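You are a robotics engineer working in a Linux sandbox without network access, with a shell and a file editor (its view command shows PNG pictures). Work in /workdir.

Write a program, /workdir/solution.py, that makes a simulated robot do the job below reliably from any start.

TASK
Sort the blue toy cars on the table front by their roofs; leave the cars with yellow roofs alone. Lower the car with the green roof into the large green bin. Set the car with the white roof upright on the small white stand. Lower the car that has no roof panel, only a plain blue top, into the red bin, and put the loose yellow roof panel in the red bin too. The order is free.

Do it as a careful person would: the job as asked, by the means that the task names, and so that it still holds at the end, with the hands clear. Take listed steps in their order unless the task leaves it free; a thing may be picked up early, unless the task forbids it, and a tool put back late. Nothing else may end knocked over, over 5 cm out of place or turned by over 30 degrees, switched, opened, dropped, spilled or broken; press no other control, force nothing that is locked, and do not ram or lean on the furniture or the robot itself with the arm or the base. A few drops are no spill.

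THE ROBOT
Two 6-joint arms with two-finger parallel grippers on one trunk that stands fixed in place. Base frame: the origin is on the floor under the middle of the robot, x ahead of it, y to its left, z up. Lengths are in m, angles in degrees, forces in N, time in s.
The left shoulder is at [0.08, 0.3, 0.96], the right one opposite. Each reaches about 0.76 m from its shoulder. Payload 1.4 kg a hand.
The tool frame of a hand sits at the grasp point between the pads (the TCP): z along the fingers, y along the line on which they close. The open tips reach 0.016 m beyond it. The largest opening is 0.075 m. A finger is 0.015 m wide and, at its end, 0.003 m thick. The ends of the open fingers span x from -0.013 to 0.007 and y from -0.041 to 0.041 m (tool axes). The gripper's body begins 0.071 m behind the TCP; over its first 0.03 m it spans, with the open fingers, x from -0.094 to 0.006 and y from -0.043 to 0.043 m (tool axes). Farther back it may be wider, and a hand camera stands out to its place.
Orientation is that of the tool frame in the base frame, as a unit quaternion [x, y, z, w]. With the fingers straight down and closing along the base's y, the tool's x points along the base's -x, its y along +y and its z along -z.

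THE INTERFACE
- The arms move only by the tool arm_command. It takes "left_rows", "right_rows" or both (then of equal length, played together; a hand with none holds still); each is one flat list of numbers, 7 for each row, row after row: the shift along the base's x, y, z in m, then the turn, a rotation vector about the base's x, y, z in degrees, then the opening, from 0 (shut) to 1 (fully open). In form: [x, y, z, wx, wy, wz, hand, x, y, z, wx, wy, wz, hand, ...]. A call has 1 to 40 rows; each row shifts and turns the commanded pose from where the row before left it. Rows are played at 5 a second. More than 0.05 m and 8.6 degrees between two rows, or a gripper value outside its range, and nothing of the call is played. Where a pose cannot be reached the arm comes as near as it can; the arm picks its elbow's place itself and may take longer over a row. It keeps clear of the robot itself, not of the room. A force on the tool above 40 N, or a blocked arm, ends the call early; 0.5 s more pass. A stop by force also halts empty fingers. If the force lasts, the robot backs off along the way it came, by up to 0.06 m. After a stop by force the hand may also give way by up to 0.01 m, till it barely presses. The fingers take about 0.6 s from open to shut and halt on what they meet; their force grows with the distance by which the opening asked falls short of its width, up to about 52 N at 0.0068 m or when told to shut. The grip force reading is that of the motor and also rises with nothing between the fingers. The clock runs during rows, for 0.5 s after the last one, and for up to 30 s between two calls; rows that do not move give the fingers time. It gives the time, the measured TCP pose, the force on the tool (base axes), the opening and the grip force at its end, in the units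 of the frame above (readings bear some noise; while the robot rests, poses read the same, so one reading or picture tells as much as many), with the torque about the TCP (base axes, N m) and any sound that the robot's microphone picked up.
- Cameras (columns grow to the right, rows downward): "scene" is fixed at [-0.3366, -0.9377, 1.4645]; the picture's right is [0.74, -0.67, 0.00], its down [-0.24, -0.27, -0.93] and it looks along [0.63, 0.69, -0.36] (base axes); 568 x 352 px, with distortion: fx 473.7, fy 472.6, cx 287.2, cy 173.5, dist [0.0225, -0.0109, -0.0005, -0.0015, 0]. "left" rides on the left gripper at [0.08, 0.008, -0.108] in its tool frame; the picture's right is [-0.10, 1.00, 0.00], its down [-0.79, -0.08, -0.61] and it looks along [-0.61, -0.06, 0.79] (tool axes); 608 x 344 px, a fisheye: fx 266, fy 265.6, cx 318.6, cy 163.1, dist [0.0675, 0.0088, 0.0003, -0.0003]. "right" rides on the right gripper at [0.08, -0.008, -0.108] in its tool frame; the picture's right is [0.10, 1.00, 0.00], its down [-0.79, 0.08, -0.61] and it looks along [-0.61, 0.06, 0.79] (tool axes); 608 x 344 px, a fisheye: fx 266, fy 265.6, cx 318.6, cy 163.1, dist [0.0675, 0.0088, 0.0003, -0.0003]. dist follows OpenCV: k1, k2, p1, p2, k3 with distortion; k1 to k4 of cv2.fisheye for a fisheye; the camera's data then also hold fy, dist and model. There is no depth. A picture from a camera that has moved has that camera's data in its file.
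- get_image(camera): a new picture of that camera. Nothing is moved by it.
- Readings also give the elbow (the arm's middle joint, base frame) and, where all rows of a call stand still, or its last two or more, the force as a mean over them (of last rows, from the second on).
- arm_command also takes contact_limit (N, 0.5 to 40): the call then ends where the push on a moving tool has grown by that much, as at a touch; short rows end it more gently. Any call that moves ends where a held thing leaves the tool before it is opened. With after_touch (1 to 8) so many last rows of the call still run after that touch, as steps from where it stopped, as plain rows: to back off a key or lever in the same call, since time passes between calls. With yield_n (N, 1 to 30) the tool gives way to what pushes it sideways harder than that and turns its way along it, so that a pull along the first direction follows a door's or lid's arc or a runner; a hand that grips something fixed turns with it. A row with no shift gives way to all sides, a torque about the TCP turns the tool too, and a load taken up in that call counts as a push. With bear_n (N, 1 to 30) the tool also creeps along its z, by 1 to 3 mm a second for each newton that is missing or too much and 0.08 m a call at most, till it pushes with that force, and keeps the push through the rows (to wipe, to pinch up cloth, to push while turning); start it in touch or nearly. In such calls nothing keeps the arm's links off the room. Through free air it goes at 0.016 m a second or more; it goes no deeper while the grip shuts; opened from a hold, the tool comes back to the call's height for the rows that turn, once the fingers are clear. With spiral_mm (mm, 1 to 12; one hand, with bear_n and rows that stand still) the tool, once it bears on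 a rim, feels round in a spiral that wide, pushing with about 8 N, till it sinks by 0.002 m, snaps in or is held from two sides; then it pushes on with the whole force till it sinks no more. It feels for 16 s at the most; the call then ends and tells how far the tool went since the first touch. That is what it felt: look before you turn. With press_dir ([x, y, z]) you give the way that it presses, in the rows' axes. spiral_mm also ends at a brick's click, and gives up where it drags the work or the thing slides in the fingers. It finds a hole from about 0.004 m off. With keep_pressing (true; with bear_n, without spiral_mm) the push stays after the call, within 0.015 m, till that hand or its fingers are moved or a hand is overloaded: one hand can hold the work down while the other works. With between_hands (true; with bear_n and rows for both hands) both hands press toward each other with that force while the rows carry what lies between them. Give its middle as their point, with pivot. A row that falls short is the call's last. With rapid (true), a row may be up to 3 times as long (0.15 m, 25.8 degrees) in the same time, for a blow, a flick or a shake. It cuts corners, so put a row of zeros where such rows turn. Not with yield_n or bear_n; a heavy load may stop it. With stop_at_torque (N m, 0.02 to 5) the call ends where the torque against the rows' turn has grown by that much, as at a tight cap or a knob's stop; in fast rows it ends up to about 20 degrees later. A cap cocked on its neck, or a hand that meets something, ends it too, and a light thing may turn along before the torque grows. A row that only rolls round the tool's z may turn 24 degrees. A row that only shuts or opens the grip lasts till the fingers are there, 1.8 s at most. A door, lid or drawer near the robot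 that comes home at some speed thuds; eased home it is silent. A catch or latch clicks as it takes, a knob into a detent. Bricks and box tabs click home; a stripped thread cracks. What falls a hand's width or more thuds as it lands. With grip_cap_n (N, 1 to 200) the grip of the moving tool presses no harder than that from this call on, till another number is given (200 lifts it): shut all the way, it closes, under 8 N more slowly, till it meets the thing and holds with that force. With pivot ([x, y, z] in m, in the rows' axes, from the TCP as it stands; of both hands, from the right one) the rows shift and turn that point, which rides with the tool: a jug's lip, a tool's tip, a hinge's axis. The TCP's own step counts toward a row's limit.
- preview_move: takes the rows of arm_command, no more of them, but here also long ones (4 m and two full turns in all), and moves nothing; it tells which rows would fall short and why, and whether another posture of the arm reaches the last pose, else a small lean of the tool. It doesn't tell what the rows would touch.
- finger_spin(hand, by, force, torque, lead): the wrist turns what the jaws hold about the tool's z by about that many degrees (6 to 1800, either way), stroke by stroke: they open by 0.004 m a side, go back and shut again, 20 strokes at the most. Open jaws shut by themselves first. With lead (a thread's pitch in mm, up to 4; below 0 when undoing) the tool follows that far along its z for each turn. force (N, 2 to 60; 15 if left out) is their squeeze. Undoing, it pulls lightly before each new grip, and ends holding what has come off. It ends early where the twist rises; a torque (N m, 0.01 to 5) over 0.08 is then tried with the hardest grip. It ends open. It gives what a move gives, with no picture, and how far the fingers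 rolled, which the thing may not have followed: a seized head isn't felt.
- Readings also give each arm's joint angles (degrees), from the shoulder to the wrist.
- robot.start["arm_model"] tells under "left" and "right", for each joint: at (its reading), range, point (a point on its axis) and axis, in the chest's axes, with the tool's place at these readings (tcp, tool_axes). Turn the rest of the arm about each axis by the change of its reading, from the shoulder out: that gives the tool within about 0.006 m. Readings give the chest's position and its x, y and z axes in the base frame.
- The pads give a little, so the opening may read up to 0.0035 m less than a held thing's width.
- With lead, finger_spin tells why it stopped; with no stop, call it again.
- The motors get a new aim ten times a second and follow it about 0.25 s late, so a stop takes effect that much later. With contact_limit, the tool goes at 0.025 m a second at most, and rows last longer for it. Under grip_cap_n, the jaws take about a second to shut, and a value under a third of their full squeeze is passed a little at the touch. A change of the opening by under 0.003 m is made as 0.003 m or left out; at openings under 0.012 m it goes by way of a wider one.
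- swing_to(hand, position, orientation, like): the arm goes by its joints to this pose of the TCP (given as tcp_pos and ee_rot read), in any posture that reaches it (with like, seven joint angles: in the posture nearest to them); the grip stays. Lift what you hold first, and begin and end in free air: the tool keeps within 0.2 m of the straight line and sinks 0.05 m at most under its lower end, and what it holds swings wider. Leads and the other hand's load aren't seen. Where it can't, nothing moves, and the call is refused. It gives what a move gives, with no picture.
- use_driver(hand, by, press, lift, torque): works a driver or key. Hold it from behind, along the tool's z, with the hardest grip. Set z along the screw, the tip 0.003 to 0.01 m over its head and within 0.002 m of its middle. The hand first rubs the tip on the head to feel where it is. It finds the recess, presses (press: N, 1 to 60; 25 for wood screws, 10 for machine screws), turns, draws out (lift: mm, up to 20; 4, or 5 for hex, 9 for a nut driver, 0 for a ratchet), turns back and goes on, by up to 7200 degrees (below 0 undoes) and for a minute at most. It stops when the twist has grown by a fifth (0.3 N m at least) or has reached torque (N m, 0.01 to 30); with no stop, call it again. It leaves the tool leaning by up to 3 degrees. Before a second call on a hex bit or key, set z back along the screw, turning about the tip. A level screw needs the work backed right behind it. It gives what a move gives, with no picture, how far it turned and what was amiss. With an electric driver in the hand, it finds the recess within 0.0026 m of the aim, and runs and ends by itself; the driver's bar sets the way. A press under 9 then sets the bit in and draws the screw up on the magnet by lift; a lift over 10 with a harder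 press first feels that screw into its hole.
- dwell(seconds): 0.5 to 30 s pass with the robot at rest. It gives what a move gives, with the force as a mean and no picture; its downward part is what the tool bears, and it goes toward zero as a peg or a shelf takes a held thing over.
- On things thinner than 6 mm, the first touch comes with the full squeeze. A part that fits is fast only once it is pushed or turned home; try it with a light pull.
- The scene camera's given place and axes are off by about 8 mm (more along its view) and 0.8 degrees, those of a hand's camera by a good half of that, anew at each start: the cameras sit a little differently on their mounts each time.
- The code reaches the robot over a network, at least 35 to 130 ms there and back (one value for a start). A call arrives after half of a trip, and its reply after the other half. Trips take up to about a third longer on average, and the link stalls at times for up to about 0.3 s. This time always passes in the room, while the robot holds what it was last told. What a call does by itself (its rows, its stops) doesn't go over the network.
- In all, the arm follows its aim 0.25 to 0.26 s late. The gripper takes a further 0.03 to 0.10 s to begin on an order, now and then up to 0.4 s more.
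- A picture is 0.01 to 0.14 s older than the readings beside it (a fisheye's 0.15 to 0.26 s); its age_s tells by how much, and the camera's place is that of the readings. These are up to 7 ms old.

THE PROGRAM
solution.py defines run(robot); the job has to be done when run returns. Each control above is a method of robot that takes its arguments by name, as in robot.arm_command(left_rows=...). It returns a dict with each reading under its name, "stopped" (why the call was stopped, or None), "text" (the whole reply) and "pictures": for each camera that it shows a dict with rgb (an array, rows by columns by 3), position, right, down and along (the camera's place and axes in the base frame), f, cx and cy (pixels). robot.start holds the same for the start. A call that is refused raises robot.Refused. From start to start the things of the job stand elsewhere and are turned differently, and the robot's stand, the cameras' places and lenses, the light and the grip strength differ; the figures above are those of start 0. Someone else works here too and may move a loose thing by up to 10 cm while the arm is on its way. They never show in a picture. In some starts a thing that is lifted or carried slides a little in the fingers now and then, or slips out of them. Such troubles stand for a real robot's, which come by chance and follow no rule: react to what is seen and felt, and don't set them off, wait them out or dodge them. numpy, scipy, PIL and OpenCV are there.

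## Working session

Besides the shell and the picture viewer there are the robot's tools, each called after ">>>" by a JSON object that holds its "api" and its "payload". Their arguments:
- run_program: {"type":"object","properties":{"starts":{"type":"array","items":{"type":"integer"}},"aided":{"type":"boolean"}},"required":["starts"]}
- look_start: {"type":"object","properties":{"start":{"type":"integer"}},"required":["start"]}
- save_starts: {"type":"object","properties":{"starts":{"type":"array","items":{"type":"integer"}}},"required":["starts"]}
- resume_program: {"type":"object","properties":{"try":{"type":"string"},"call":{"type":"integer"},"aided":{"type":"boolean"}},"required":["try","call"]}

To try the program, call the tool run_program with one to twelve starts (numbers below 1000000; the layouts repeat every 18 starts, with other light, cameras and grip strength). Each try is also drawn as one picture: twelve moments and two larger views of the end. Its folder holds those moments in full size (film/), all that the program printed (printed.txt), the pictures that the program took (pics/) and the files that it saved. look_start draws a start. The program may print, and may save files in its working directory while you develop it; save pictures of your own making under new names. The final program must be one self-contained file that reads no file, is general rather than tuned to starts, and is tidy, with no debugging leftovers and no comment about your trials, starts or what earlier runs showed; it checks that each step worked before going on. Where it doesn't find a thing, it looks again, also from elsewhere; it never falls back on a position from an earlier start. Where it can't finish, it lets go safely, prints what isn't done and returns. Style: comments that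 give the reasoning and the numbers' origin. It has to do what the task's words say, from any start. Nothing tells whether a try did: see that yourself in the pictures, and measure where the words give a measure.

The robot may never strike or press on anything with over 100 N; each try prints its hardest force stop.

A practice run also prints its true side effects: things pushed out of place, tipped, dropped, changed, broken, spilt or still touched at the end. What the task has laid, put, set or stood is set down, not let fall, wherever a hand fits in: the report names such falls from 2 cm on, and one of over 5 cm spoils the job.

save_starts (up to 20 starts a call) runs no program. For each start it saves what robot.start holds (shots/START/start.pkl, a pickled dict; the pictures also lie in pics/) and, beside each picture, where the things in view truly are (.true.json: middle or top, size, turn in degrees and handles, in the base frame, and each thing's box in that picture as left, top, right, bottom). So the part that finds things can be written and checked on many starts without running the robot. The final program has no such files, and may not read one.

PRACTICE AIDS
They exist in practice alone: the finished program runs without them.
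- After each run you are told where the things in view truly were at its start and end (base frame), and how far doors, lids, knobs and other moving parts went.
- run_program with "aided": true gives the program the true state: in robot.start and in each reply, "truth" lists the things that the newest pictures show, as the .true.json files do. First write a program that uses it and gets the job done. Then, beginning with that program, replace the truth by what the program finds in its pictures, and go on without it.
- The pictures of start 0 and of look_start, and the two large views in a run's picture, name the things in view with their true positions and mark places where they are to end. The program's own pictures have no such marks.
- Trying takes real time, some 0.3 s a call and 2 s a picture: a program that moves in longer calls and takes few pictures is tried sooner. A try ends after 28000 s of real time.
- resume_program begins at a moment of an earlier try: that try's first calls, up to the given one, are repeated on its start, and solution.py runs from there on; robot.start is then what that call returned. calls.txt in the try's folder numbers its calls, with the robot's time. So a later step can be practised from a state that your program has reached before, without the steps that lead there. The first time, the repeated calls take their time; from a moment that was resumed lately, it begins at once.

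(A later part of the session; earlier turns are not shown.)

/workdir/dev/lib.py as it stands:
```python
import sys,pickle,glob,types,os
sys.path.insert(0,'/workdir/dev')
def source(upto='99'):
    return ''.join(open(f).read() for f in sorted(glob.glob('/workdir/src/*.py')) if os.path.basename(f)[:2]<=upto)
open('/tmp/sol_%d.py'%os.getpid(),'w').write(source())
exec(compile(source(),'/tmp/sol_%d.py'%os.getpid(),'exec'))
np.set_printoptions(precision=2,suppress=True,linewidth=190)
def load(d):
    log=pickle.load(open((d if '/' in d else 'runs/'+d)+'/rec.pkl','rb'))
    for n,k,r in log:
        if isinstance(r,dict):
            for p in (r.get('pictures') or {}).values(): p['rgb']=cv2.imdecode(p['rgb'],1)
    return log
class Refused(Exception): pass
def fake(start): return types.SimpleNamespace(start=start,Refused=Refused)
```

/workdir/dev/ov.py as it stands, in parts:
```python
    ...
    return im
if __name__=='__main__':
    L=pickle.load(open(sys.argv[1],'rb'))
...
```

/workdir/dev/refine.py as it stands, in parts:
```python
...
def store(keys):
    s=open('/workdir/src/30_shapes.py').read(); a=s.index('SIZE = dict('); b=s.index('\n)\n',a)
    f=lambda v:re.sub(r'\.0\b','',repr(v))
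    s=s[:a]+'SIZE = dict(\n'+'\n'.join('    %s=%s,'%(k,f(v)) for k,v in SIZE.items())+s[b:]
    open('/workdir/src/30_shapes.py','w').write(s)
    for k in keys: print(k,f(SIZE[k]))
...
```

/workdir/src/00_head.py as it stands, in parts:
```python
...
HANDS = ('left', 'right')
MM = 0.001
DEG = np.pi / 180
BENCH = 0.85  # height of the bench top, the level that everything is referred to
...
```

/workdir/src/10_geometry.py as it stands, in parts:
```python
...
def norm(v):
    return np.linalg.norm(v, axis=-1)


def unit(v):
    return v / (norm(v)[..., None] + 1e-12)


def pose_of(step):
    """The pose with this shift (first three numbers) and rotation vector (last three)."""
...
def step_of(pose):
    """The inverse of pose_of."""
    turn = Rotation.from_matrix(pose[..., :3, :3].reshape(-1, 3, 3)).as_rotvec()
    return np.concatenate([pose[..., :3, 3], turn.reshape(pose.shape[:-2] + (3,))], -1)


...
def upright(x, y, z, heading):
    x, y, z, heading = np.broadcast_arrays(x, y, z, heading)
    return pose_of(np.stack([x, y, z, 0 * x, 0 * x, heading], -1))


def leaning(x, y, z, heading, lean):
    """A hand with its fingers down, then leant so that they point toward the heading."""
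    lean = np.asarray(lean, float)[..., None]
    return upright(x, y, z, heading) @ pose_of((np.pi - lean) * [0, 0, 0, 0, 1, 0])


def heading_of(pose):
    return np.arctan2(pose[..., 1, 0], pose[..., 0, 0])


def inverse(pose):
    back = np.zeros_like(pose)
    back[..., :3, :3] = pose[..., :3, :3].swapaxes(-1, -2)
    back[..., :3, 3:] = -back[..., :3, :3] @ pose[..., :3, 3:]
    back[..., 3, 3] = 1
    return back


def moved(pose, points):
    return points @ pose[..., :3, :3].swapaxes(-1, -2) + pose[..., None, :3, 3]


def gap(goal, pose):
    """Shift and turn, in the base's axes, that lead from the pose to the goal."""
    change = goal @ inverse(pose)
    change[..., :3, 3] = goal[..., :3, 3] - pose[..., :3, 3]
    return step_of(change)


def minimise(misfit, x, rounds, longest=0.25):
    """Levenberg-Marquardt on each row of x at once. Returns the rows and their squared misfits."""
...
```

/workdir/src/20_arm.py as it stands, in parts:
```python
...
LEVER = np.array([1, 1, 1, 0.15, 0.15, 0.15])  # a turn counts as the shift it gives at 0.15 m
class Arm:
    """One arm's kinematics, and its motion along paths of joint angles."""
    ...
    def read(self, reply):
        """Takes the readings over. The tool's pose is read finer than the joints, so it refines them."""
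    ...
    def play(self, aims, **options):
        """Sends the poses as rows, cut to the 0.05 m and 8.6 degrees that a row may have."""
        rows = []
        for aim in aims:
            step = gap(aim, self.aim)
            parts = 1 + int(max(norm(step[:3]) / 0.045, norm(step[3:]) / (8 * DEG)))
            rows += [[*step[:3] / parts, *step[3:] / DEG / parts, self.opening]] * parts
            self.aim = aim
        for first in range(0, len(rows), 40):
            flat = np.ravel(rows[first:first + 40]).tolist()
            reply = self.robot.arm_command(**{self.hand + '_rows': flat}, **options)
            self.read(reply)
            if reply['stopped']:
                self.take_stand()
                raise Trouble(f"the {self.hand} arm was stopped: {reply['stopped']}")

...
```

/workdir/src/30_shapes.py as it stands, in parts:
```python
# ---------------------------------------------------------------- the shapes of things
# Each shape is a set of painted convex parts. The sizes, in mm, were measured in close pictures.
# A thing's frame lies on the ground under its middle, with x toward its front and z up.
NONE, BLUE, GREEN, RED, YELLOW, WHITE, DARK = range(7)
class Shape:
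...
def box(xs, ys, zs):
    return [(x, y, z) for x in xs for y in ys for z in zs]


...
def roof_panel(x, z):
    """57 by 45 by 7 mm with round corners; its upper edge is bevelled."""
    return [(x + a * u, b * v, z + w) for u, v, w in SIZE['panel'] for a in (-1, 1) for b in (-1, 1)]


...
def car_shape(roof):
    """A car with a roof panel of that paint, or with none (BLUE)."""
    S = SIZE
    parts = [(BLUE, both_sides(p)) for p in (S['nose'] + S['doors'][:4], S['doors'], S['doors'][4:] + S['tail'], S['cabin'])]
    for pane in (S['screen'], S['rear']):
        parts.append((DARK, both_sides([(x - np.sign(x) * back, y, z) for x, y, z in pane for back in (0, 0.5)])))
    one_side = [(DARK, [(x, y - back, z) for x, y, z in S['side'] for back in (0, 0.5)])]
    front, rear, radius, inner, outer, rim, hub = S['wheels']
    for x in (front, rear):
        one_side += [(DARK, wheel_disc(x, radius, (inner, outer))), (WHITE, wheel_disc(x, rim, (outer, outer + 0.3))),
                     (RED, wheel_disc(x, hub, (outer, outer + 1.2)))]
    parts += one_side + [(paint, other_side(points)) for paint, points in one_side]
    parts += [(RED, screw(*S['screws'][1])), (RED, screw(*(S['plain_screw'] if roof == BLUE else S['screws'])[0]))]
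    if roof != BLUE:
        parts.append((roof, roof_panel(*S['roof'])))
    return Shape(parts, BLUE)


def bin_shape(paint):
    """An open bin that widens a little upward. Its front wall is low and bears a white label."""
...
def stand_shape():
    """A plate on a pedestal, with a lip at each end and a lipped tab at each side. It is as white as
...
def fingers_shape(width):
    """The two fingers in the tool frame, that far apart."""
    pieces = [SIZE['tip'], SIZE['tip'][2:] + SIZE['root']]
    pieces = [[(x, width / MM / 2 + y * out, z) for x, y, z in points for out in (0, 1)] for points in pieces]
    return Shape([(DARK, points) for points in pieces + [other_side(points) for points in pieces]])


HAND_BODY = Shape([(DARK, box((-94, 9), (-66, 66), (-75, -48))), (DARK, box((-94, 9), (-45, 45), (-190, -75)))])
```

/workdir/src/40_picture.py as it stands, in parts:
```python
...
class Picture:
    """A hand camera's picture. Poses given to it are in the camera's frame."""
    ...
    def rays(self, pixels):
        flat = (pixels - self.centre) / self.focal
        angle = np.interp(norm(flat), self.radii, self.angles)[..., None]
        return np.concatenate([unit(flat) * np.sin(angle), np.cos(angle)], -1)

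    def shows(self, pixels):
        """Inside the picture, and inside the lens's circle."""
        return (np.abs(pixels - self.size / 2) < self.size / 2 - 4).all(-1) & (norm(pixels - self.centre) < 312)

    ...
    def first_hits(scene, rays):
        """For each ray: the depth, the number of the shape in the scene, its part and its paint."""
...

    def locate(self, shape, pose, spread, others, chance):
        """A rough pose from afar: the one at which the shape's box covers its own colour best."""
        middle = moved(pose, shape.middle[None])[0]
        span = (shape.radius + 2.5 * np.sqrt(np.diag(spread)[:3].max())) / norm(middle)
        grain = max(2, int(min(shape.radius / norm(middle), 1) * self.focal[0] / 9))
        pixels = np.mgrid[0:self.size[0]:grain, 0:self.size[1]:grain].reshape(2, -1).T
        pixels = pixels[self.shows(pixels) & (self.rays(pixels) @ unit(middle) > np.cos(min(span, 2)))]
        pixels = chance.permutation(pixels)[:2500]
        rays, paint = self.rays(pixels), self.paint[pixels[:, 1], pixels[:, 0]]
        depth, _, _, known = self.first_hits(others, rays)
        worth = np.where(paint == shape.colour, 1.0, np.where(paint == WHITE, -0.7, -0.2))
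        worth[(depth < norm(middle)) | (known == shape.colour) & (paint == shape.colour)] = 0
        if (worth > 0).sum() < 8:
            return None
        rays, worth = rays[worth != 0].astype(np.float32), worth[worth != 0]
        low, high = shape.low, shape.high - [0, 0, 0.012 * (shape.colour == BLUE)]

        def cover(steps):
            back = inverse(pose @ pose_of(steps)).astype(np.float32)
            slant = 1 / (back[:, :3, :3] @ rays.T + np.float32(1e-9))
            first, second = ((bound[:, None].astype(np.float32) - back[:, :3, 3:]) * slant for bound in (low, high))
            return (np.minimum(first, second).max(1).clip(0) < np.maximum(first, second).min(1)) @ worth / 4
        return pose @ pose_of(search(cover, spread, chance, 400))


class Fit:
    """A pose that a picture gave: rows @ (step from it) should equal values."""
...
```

View /workdir/v/a.png

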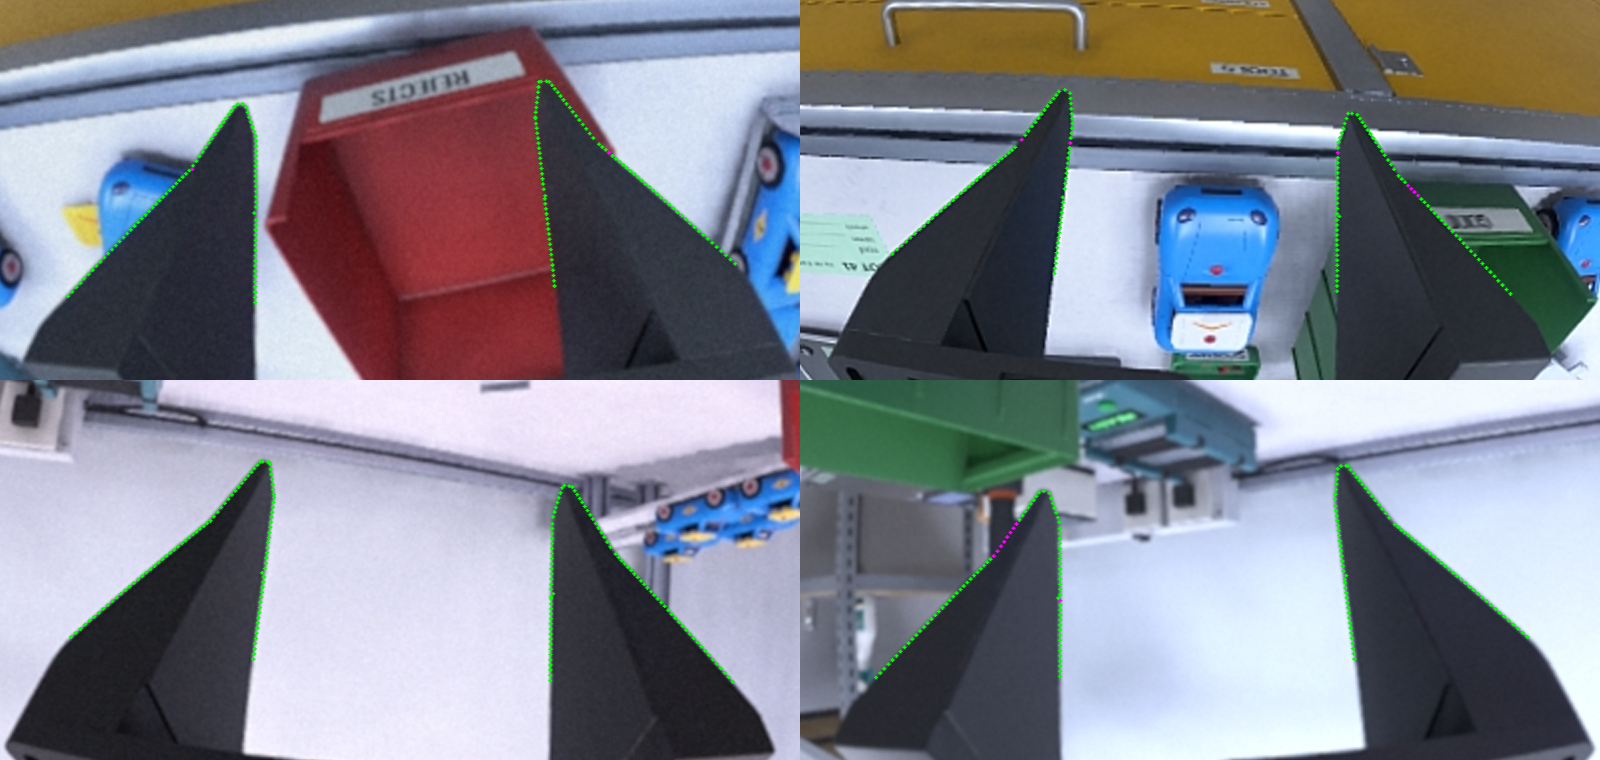

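```bash
cd /workdir; python - <<'E'
s=open('src/30_shapes.py').read()
s=s.replace("""    if roof != BLUE:
        parts.append((roof, roof_panel(*S['roof'])))
    return Shape(parts, BLUE)""","""    top = box((-36, 3), (-22, 22), (59, 60.5)) if roof == BLUE else roof_panel(*S['roof'])
    return Shape(parts + [(roof, top)], BLUE)""")
s=s.replace('"""A car with a roof panel of that paint, or with none (BLUE)."""','"""A car with a roof panel of that paint, or with none (BLUE). The roof is its last part."""')
open('src/30_shapes.py','w').write(s)
s=open('src/40_picture.py').read()
s=s.replace('''    def locate(self''','''    def around(self, shape, pose, span, count):
        """About so many pixels, evenly spread, within that distance of the shape's middle."""
        middle = moved(pose, shape.middle[None])[0]
        angle = np.arcsin(span / norm(middle)) if span < norm(middle) else np.pi
        grain = max(1, round(min(angle, 1) * self.focal[0] * np.sqrt(np.pi / count)))
        pixels = np.mgrid[0:self.size[0]:grain, 0:self.size[1]:grain].reshape(2, -1).T
        pixels = pixels[self.shows(pixels)]
        return pixels[self.rays(pixels) @ unit(middle) > np.cos(angle)]

    def paint_shares(self, shape, pose, others):
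        """How much of the shape's main colour, and of its last part's, is there (nan: out of sight)."""
        pixels = self.around(shape, pose, shape.radius, 2500)
        _, which, part, paint = self.first_hits([(shape, pose)] + others, self.rays(pixels))
        right = self.paint[pixels[:, 1], pixels[:, 0]] == paint
        groups = (which == 0) & (paint == shape.colour), (which == 0) & (part == len(shape.parts) - 1)
        return [right[group].mean() if group.sum() >= 15 else np.nan for group in groups]

    def locate(self''')
a=s.index("        span = (shape.radius + 2.5"); b=s.index("        rays, paint = self.rays(pixels), self.paint")
s=s[:a]+"        pixels = self.around(shape, pose, shape.radius + 2.5 * np.sqrt(np.diag(spread)[:3].max()), 4000)\n"+s[b:]
open('src/40_picture.py','w').write(s)
E
cat > src/50_world.py <<'E'


# ---------------------------------------------------------------- where things are

def sigmas(x, y, z, tilt, turn):
    """Standard deviations of a pose in its own axes, from mm and degrees."""
    return np.array([x * MM, y * MM, z * MM, tilt * DEG, tilt * DEG, turn * DEG])


CAMERA_MOUNT = sigmas(2.5, 2.5, 6, 0.3, 0.3)  # the task gives about half of 8 mm and 0.8 degrees
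WOBBLE = sigmas(1.5, 1.5, 1.5, 0.35, 0.35)  # what steady joint offsets leave unexplained
NUDGED = sigmas(3, 3, 0, 0, 2)  # allowed for in every look, so that a small shift is noticed
SHIFTED = sigmas(50, 50, 0, 0, 15)  # someone may move a thing by 10 cm
UNKNOWN = sigmas(50, 50, 0, 0, 60)
HALF_TURN = upright(0, 0, 0, np.pi)


class Thing:
    def __init__(self, name, shape, seated):
        self.name, self.shape = name, shape
        self.seated = seated  # how surely it lies level on its ground
        self.base = None  # its pose, in the base frame or its holder's tool frame; None: not known
        self.holder = None
        self.slot = None  # where the filter keeps the correction of that pose


class World:
    """One Kalman filter over the poses of the things and the errors of both arms.

    The fingertips and cameras lie several degrees from where they are read. Each arm therefore has
    six joint offsets, an error of its camera's mount (seen from its own fingers), and a small wobble
    that changes with the posture. Every picture corrects these along with the things in it."""

    def __init__(self, robot):
        self.robot = robot
        self.chance = np.random.default_rng(0)
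        self.arms = [Arm(robot, hand) for hand in HANDS]
        self.state, self.spread = np.zeros(0), np.zeros((0, 0))
        for arm in self.arms:
            arm.offsets, arm.mount_error, arm.wobble = (
                self.new_slot(sigma) for sigma in (np.full(6, 2.5 * DEG), CAMERA_MOUNT, WOBBLE))
            arm.wobble_at = arm.q
            # The offsets turn the fingertips by degrees, but shift them by millimetres only.
            for ahead in (0.3, 0.55):
                goal = leaning(ahead, arm.points[0, 1], BENCH + 0.1, 0, 25 * DEG)
                q = minimise(lambda q: gap(goal, arm.tool(q)) * LEVER / MM, [arm.home], 15)[0][0]
                fit = Fit(goal, np.eye(6) * (LEVER == 1) / (10 * MM), np.zeros(6), 1, 0)
                self.state, self.spread, _ = self.weighed(lambda state: self.tool(arm, q, state), fit)
        # A car may stand with a wheel on the loose panel, so it is less surely level than the rest.
        level, wheeled = sigmas(0, 0, 0.5, 0.2, 0), sigmas(0, 0, 1.5, 1.8, 0)
        self.green_bin = Thing('the green bin', bin_shape(GREEN), level)
        self.red_bin = Thing('the red bin', bin_shape(RED), level)
        self.green_car = Thing('the car with the green roof', car_shape(GREEN), wheeled)
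        self.white_car = Thing('the car with the white roof', car_shape(WHITE), wheeled)
        self.plain_car = Thing('the car with no roof panel', car_shape(BLUE), wheeled)
        self.panel = Thing('the loose yellow roof panel', Shape([(YELLOW, roof_panel(0, 0))], YELLOW), level)
        self.stand = Thing('the white stand', stand_shape(), level)
        self.things = [self.green_bin, self.red_bin, self.green_car, self.white_car, self.plain_car,
                       self.panel, self.stand]
        for thing in self.things:
            thing.slot = self.new_slot(UNKNOWN)

    def new_slot(self, sigma):
        self.state, self.spread = np.pad(self.state, (0, 6)), np.pad(self.spread, (0, 6))
        self.spread[-6:, -6:] = np.diag(sigma ** 2)
        return slice(len(self.state) - 6, len(self.state))

    def known(self):
        return [thing for thing in self.things if thing.base is not None]

    def tool(self, arm, q=None, state=None):
        """The true pose of the tool at these joint readings."""
        q, state = arm.q if q is None else q, self.state if state is None else state
        return arm.tool(q + state[..., arm.offsets]) @ pose_of(state[..., arm.wobble])

    def camera(self, arm, state=None):
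        state = self.state if state is None else state
        return self.tool(arm, None, state) @ arm.mount @ pose_of(state[..., arm.mount_error])

    def pose(self, thing, state=None):
        state = self.state if state is None else state
        pose = thing.base @ pose_of(state[..., thing.slot])
        return self.tool(thing.holder, None, state) @ pose if thing.holder else pose

    def put(self, thing, base, sigma, holder=None):
        """Starts the estimate of the thing anew."""
        thing.base, thing.holder = base, holder
        self.state[thing.slot] = self.spread[thing.slot] = self.spread[:, thing.slot] = 0
        self.spread[thing.slot, thing.slot] = np.diag(sigma ** 2)

    def slope(self, pose_at, pose, state):
        """The step from the pose to pose_at(state), and how it changes with the state."""
        steps = step_of(inverse(pose) @ pose_at(state + 1e-6 * np.eye(len(state) + 1, len(state), -1)))
        return steps[0], (steps[1:] - steps[0]).T / 1e-6

    def doubt(self, pose_at):
        """The covariance of pose_at(state), in its own axes."""
        slope = self.slope(pose_at, pose_at(self.state), self.state)[1]
        return slope @ self.spread @ slope.T

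    def weighed(self, pose_at, fit):
        """The iterated Kalman update by one fit: new state, new covariance, and the chi-square."""
        state = self.state
        for _ in range(3):
            step, slope = self.slope(pose_at, fit.pose, state)
            rows = fit.rows @ slope
            news = fit.values - fit.rows @ step + rows @ (state - self.state)
            weight = np.linalg.inv(rows @ self.spread @ rows.T + np.eye(len(rows)))
            gain = self.spread @ rows.T @ weight
            state = self.state + gain @ news
        spread = self.spread - gain @ rows @ self.spread
        return state, (spread + spread.T) / 2, news @ weight @ news

    def in_view(self, arm, but=None):
        """All that is known to be around, in the frame of that arm's camera."""
        scene = [(thing.shape, self.pose(thing)) for thing in self.known() if thing is not but]
        for other in self.arms:
            tool = self.tool(other)
            scene += [(other.fingers, tool), (HAND_BODY, tool)]
        back = inverse(self.camera(arm))
        return [(shape, back @ pose) for shape, pose in scene]

    def seen_by(self, arm, thing):
        return lambda state: inverse(self.camera(arm, state)) @ self.pose(thing, state)

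    def look(self, arm):
        """Takes a picture with that hand and learns from it. Returns the things that it confirms."""
        picture = Picture(self.robot.get_image(camera=arm.hand)['pictures'][arm.hand])
        for each in self.arms:
            each.fingers = fingers_shape(max(each.width, 0.2 * MM))
            keep = np.exp(-np.abs(each.q - each.wobble_at).max() / (30 * DEG))
            self.state[each.wobble] *= keep
            self.spread[each.wobble] *= keep
            self.spread[:, each.wobble] *= keep
            self.spread[each.wobble, each.wobble] += np.diag(WOBBLE ** 2) * (1.01 - keep ** 2)
            each.wobble_at = each.q
        self.check_mount(arm, picture)
        back = inverse(self.camera(arm))
        nearest = sorted(self.known(), key=lambda thing: norm((back @ self.pose(thing))[:3, 3]) / thing.shape.radius)
        seen = [thing for thing in nearest if self.track(arm, picture, thing)]
        seen += [thing for thing in nearest if thing not in seen and self.track(arm, picture, thing, far=True)]
        seen += self.discover(arm, picture)
        self.last_picture = picture
        return seen

    def check_mount(self, arm, picture):
        if any(thing.holder is arm for thing in self.things):
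            return  # a held thing hides the fingertips, and the pads give

        def fingers_at(state):
            return inverse(arm.mount @ pose_of(state[..., arm.mount_error]))
        pose = fingers_at(self.state)
        fit = picture.fit(arm.fingers, pose, self.doubt(fingers_at), [(HAND_BODY, pose)], self.chance)
        if fit and fit.agreement > 0.75:
            self.state, self.spread, _ = self.weighed(fingers_at, fit)

    def track(self, arm, picture, thing, far=False):
        """Confirms a known thing near where it is expected or, with far, follows it to where it went."""
        pose_at, others = self.seen_by(arm, thing), self.in_view(arm, thing)
        pose, doubt = pose_at(self.state), self.doubt(pose_at)
        if norm(pose[:3, 3]) > 0.7 or far and (thing.holder or thing is self.stand):
            return False
        if far:
            pose = picture.locate(thing.shape, pose, doubt + np.diag(SHIFTED ** 2), others, self.chance)
            if pose is None:
                return False
        allowance = np.diag((NUDGED * (1 + far)) ** 2)
        fit = picture.fit(thing.shape, pose, doubt + allowance, others, self.chance)
        if not self.convincing(picture, thing, fit, others, strict=far):
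            return False
        state, spread, surprise = self.weighed(pose_at, fit)
        if surprise < 22:  # chi-square with six degrees of freedom: 1 in 1000
            self.state, self.spread = state, spread
            return True
        return self.convincing(picture, thing, fit, others, strict=True) and self.adopt(arm, thing, fit)

    def convincing(self, picture, thing, fit, others, strict):
        if fit is None or fit.agreement < (0.72 if strict else 0.62):
            return False
        if strict and fit.points < (22 if thing is self.panel else 45):
            return False
        if thing is self.stand:
            return True
        body, roof = picture.paint_shares(thing.shape, fit.pose, others)
        if thing.shape.colour == BLUE and (roof < 0.5 or strict and np.isnan(roof)):
            return False
        return body > 0.6

    def adopt(self, arm, thing, fit):
        """Takes the thing to be where the fit shows it, if it could rest there."""
        before = thing.base, thing.holder, self.state.copy(), self.spread.copy()
        pose = self.camera(arm) @ fit.pose
        if thing.holder:
            self.put(thing, inverse(self.tool(thing.holder)) @ pose, sigmas(10, 10, 10, 10, 10), thing.holder)
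        else:
            self.put(thing, upright(*pose[:2, 3], self.ground(thing, pose), heading_of(pose)), thing.seated + UNKNOWN)
        state, spread, surprise = self.weighed(self.seen_by(arm, thing), fit)
        if surprise < 22:
            self.state, self.spread = state, spread
        else:
            thing.base, thing.holder, self.state, self.spread = before
        return surprise < 22

    def ground(self, thing, pose):
        return BENCH

    def discover(self, arm, picture):
        """Tries the things that are still missing on the patches of colour that nothing known explains."""
        found, stray = [], {}
        for colour in (GREEN, RED, BLUE, YELLOW):
            stray[colour] = self.unexplained(arm, picture, colour)
            left = cv2.morphologyEx(stray[colour], cv2.MORPH_OPEN, np.ones((3, 3)))
            for _ in range(6):
                missing = [t for t in self.things if t.base is None and t.shape.colour == colour]
                count, labels, stats, middles = cv2.connectedComponentsWithStats(left)
                if not missing or count < 2:
                    break
                number = 1 + stats[1:, 4].argmax()
                patch = (labels == number).astype(np.uint8)
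                left[patch > 0] = 0
                if colour == YELLOW:  # a roof on one of the other cars has their blue around it
                    rim = cv2.dilate(patch, np.ones((9, 9))) > patch
                    if stray[BLUE][rim].mean() > 0.12:
                        continue
                thing = self.identify(arm, picture, missing, middles[number], stats[number, 4])
                if thing:
                    found.append(thing)
                    stray[colour] = self.unexplained(arm, picture, colour)
                    left |= patch & cv2.morphologyEx(stray[colour], cv2.MORPH_OPEN, np.ones((7, 7)))
        return found

    def unexplained(self, arm, picture, colour):
        mask = (picture.paint == colour).astype(np.uint8)
        rows, columns = np.nonzero(mask[::2, ::2])
        which = picture.first_hits(self.in_view(arm), picture.rays(np.stack([columns, rows], 1) * 2))[1]
        explained = np.zeros_like(mask)
        explained[rows[which >= 0] * 2, columns[which >= 0] * 2] = 1
        return mask & ~cv2.dilate(explained, np.ones((5, 5)))

    def identify(self, arm, picture, missing, pixel, area):
        shape, camera = missing[0].shape, self.camera(arm)
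        ray = camera[:3, :3] @ picture.rays(pixel)
        distance = (BENCH + shape.middle[2] - camera[2, 3]) / min(ray[2], -1e-3)
        # The patch, in squares of the shape's radius; a whole thing covers about 1 to 2 of them.
        size = area * (distance / picture.focal[0] / shape.radius) ** 2
        if distance > 0.7 or not 0.2 < size < 5:
            return None
        guess = upright(*(camera[:3, 3] + distance * ray)[:2], BENCH, 0)
        others, wide = self.in_view(arm), UNKNOWN * np.where(LEVER == 1, shape.radius / 0.15, 1)
        doubt = self.doubt(lambda state: inverse(self.camera(arm, state)) @ guess)
        rough = picture.locate(shape, inverse(camera) @ guess, doubt + np.diag(wide ** 2), others, self.chance)
        if rough is None:
            return None
        guess, fits = camera @ rough, []
        doubt = self.doubt(lambda state: inverse(self.camera(arm, state)) @ guess)
        for thing in missing:
            for turn in (0, np.pi / 2) if thing is self.panel else (0, np.pi):
                flip = upright(0, 0, 0, turn)
                axes = np.kron(np.eye(2), flip[:3, :3])
                spread = axes.T @ doubt @ axes + np.diag((thing.seated + 2.5 * NUDGED) ** 2)
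                fit = picture.fit(thing.shape, rough @ flip, spread, others, self.chance)
                if self.convincing(picture, thing, fit, others, strict=True):
                    fits.append((fit, thing))
        fit, thing = max(fits, key=lambda pair: pair[0].agreement, default=(None, None))
        return thing if fit and self.adopt(arm, thing, fit) else None
E
cat > dev/truth.py <<'E'
from lib import *
def true_things(T,w,ref=None):
    "match truth entries to my things by kind and nearness; returns name->pose (x,y,z foot,heading)"
    out={}
    for t in T or []:
        if t['name'] in('good parts bin','reject bin'): out[w.green_bin if t['name'][0]=='g' else w.red_bin]=[t]
        if t['name']=='car stand': out[w.stand]=[t]
        if t['name']=='toy car':
            for c in(w.green_car,w.white_car,w.plain_car): out.setdefault(c,[]).append(t)
        if t['name']=='car roof': out.setdefault(w.panel,[]).append(t)
    return out
SHORT=lambda w:{w.green_bin:'gbin',w.red_bin:'rbin',w.green_car:'green',w.white_car:'white',w.plain_car:'plain',w.panel:'panel',w.stand:'stand'}
def errors(w,T,only=None):
    tt=true_things(T,w); s=''
    for th in w.known():
        if th not in tt or only and th not in only: continue
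        P=w.pose(th); zc={BLUE:0.0345,YELLOW:0.0035,NONE:0.038}.get(th.shape.colour,0.0625); c=moved(P,np.array([[0,0,zc]]))[0]
        t=min(tt[th],key=lambda t:norm(np.array(t.get('centre',t.get('top')))-c)); e=(c-t.get('centre',t.get('top')))/MM
        m=180 if th in(w.stand,w.panel) else 360
        dy=(heading_of(P)/DEG-(t['yaw']-90)+m/2)%m-m/2
        s+=' %s[%.0f %.0f %.0f %.0fd]'%(SHORT(w)[th],*e,dy)
    return s
E
cat > dev/tsurvey.py <<'E'
import sys; sys.path.insert(0,'dev')
from truth import *
import time
def survey(d,verbose=False):
    log=load(d); rb=fake(log[0][2]); w=World(rb); T=list(log[0][2]['truth']); t0=time.time(); w.shots=[]
    for n,k,r in log[1:]:
        if n=='arm_command':
            for a in w.arms: a.read(r)
        else:
            T=r['truth']+T; rb.get_image=lambda camera:r; a=w.arms[HANDS.index(k['camera'])]
            seen=w.look(a); w.shots.append((w.last_picture,r['pictures'][a.hand]['rgb'],w.camera(a),w.in_view(a)))
            if verbose: print(a.hand[0],errors(w,r['truth']+T,seen) if seen else '')
    print(d,'%.0fs'%(time.time()-t0),errors(w,T),'\n    ',*[w.state[a.offsets]/DEG for a in w.arms]); return w
if __name__=='__main__':
    for d in sys.argv[2:]: survey(d,sys.argv[1]=='v')
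E
python dev/tsurvey.py v 009_start1 011_start6; python dev/tsurvey.py q 009_start8 011_start0 011_start14
```

```text
l  rbin[5 31 0 3d] green[33 28 -1 4d] plain[23 24 -3 4d]
l  rbin[2 6 0 -1d] green[3 5 -1 0d] plain[4 4 -2 1d]
l  gbin[-2 -0 0 -0d] green[-1 -0 -1 -0d] plain[1 1 -1 -0d]
l  gbin[1 -0 0 0d] rbin[2 2 0 -1d] green[1 0 -0 0d]
r  gbin[4 2 0 0d] green[3 3 -0 0d] white[5 4 -1 0d] plain[3 3 -1 0d]
r  gbin[5 3 0 0d] green[4 3 -0 0d] white[5 3 0 0d] plain[3 4 -1 0d]
r  gbin[5 4 0 0d] green[4 5 -0 0d] plain[4 6 -0 0d]
r  gbin[7 6 0 0d] rbin[2 9 0 -0d] plain[4 7 -0 1d]
009_start1 4s  gbin[7 6 0 0d] rbin[2 9 0 -0d] green[5 7 -0 1d] white[8 7 0 0d] plain[4 7 -0 1d] 
     [-0.31  0.17 -0.71  0.94  0.22 -5.11] [ 0.5   0.02 -0.5  -0.61 -0.25  0.95]
l  rbin[7 9 0 2d] plain[14 8 -3 1d]
l  rbin[-1 -1 0 0d] green[-4 0 -1 -1d] plain[-1 -0 -2 -0d]
l  green[-5 -2 -0 -0d]
l  gbin[-4 -1 1 -0d] green[-3 -2 -1 -0d]
r  gbin[4 2 1 1d] green[2 3 -0 0d]
r  gbin[6 2 0 1d] green[4 3 -1 0d] plain[3 4 -1 0d]
r  gbin[11 4 0 1d] rbin[-2 10 0 2d] plain[5 8 -1 1d]
r  rbin[-1 10 0 2d] plain[5 8 -0 1d]
011_start6 4s  gbin[11 4 0 1d] rbin[-1 10 0 2d] green[8 6 -0 1d] plain[5 8 -0 1d] 
     [-0.7   0.18 -0.25  1.    0.99 -2.75] [ 0.18  0.92 -1.78 -0.48 -1.5  -1.4 ]
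009_start8 5s  gbin[-6 -5 0 1d] rbin[-4 -1 1 1d] green[-5 -4 -0 -0d] white[-5 -6 -0 -0d] plain[-3 -2 -1 -0d] panel[-4 -3 0 0d] 
     [ 0.55  0.46 -0.78  1.89  0.9  -1.84] [ 0.39  1.17 -1.26  3.35  1.48 -2.55]
011_start0 5s  gbin[-9 -8 0 -1d] rbin[1 -5 0 -1d] green[-6 -6 0 -1d] white[-10 -8 0 -1d] plain[-3 -6 -0 -1d] 
     [ 1.41  0.55 -1.23  1.61  1.65  0.  ] [-0.73  0.45 -0.68  3.76  1.08  0.61]
011_start14 4s  gbin[2 0 0 -0d] rbin[-1 3 1 -0d] green[1 1 -0 0d] white[3 -0 -0 -0d] plain[2 2 -1 0d] 
     [-0.95  0.08 -0.24  1.61 -1.23  0.6 ] [ 0.28 -0.27  0.23  0.32  1.66  2.4 ]
```

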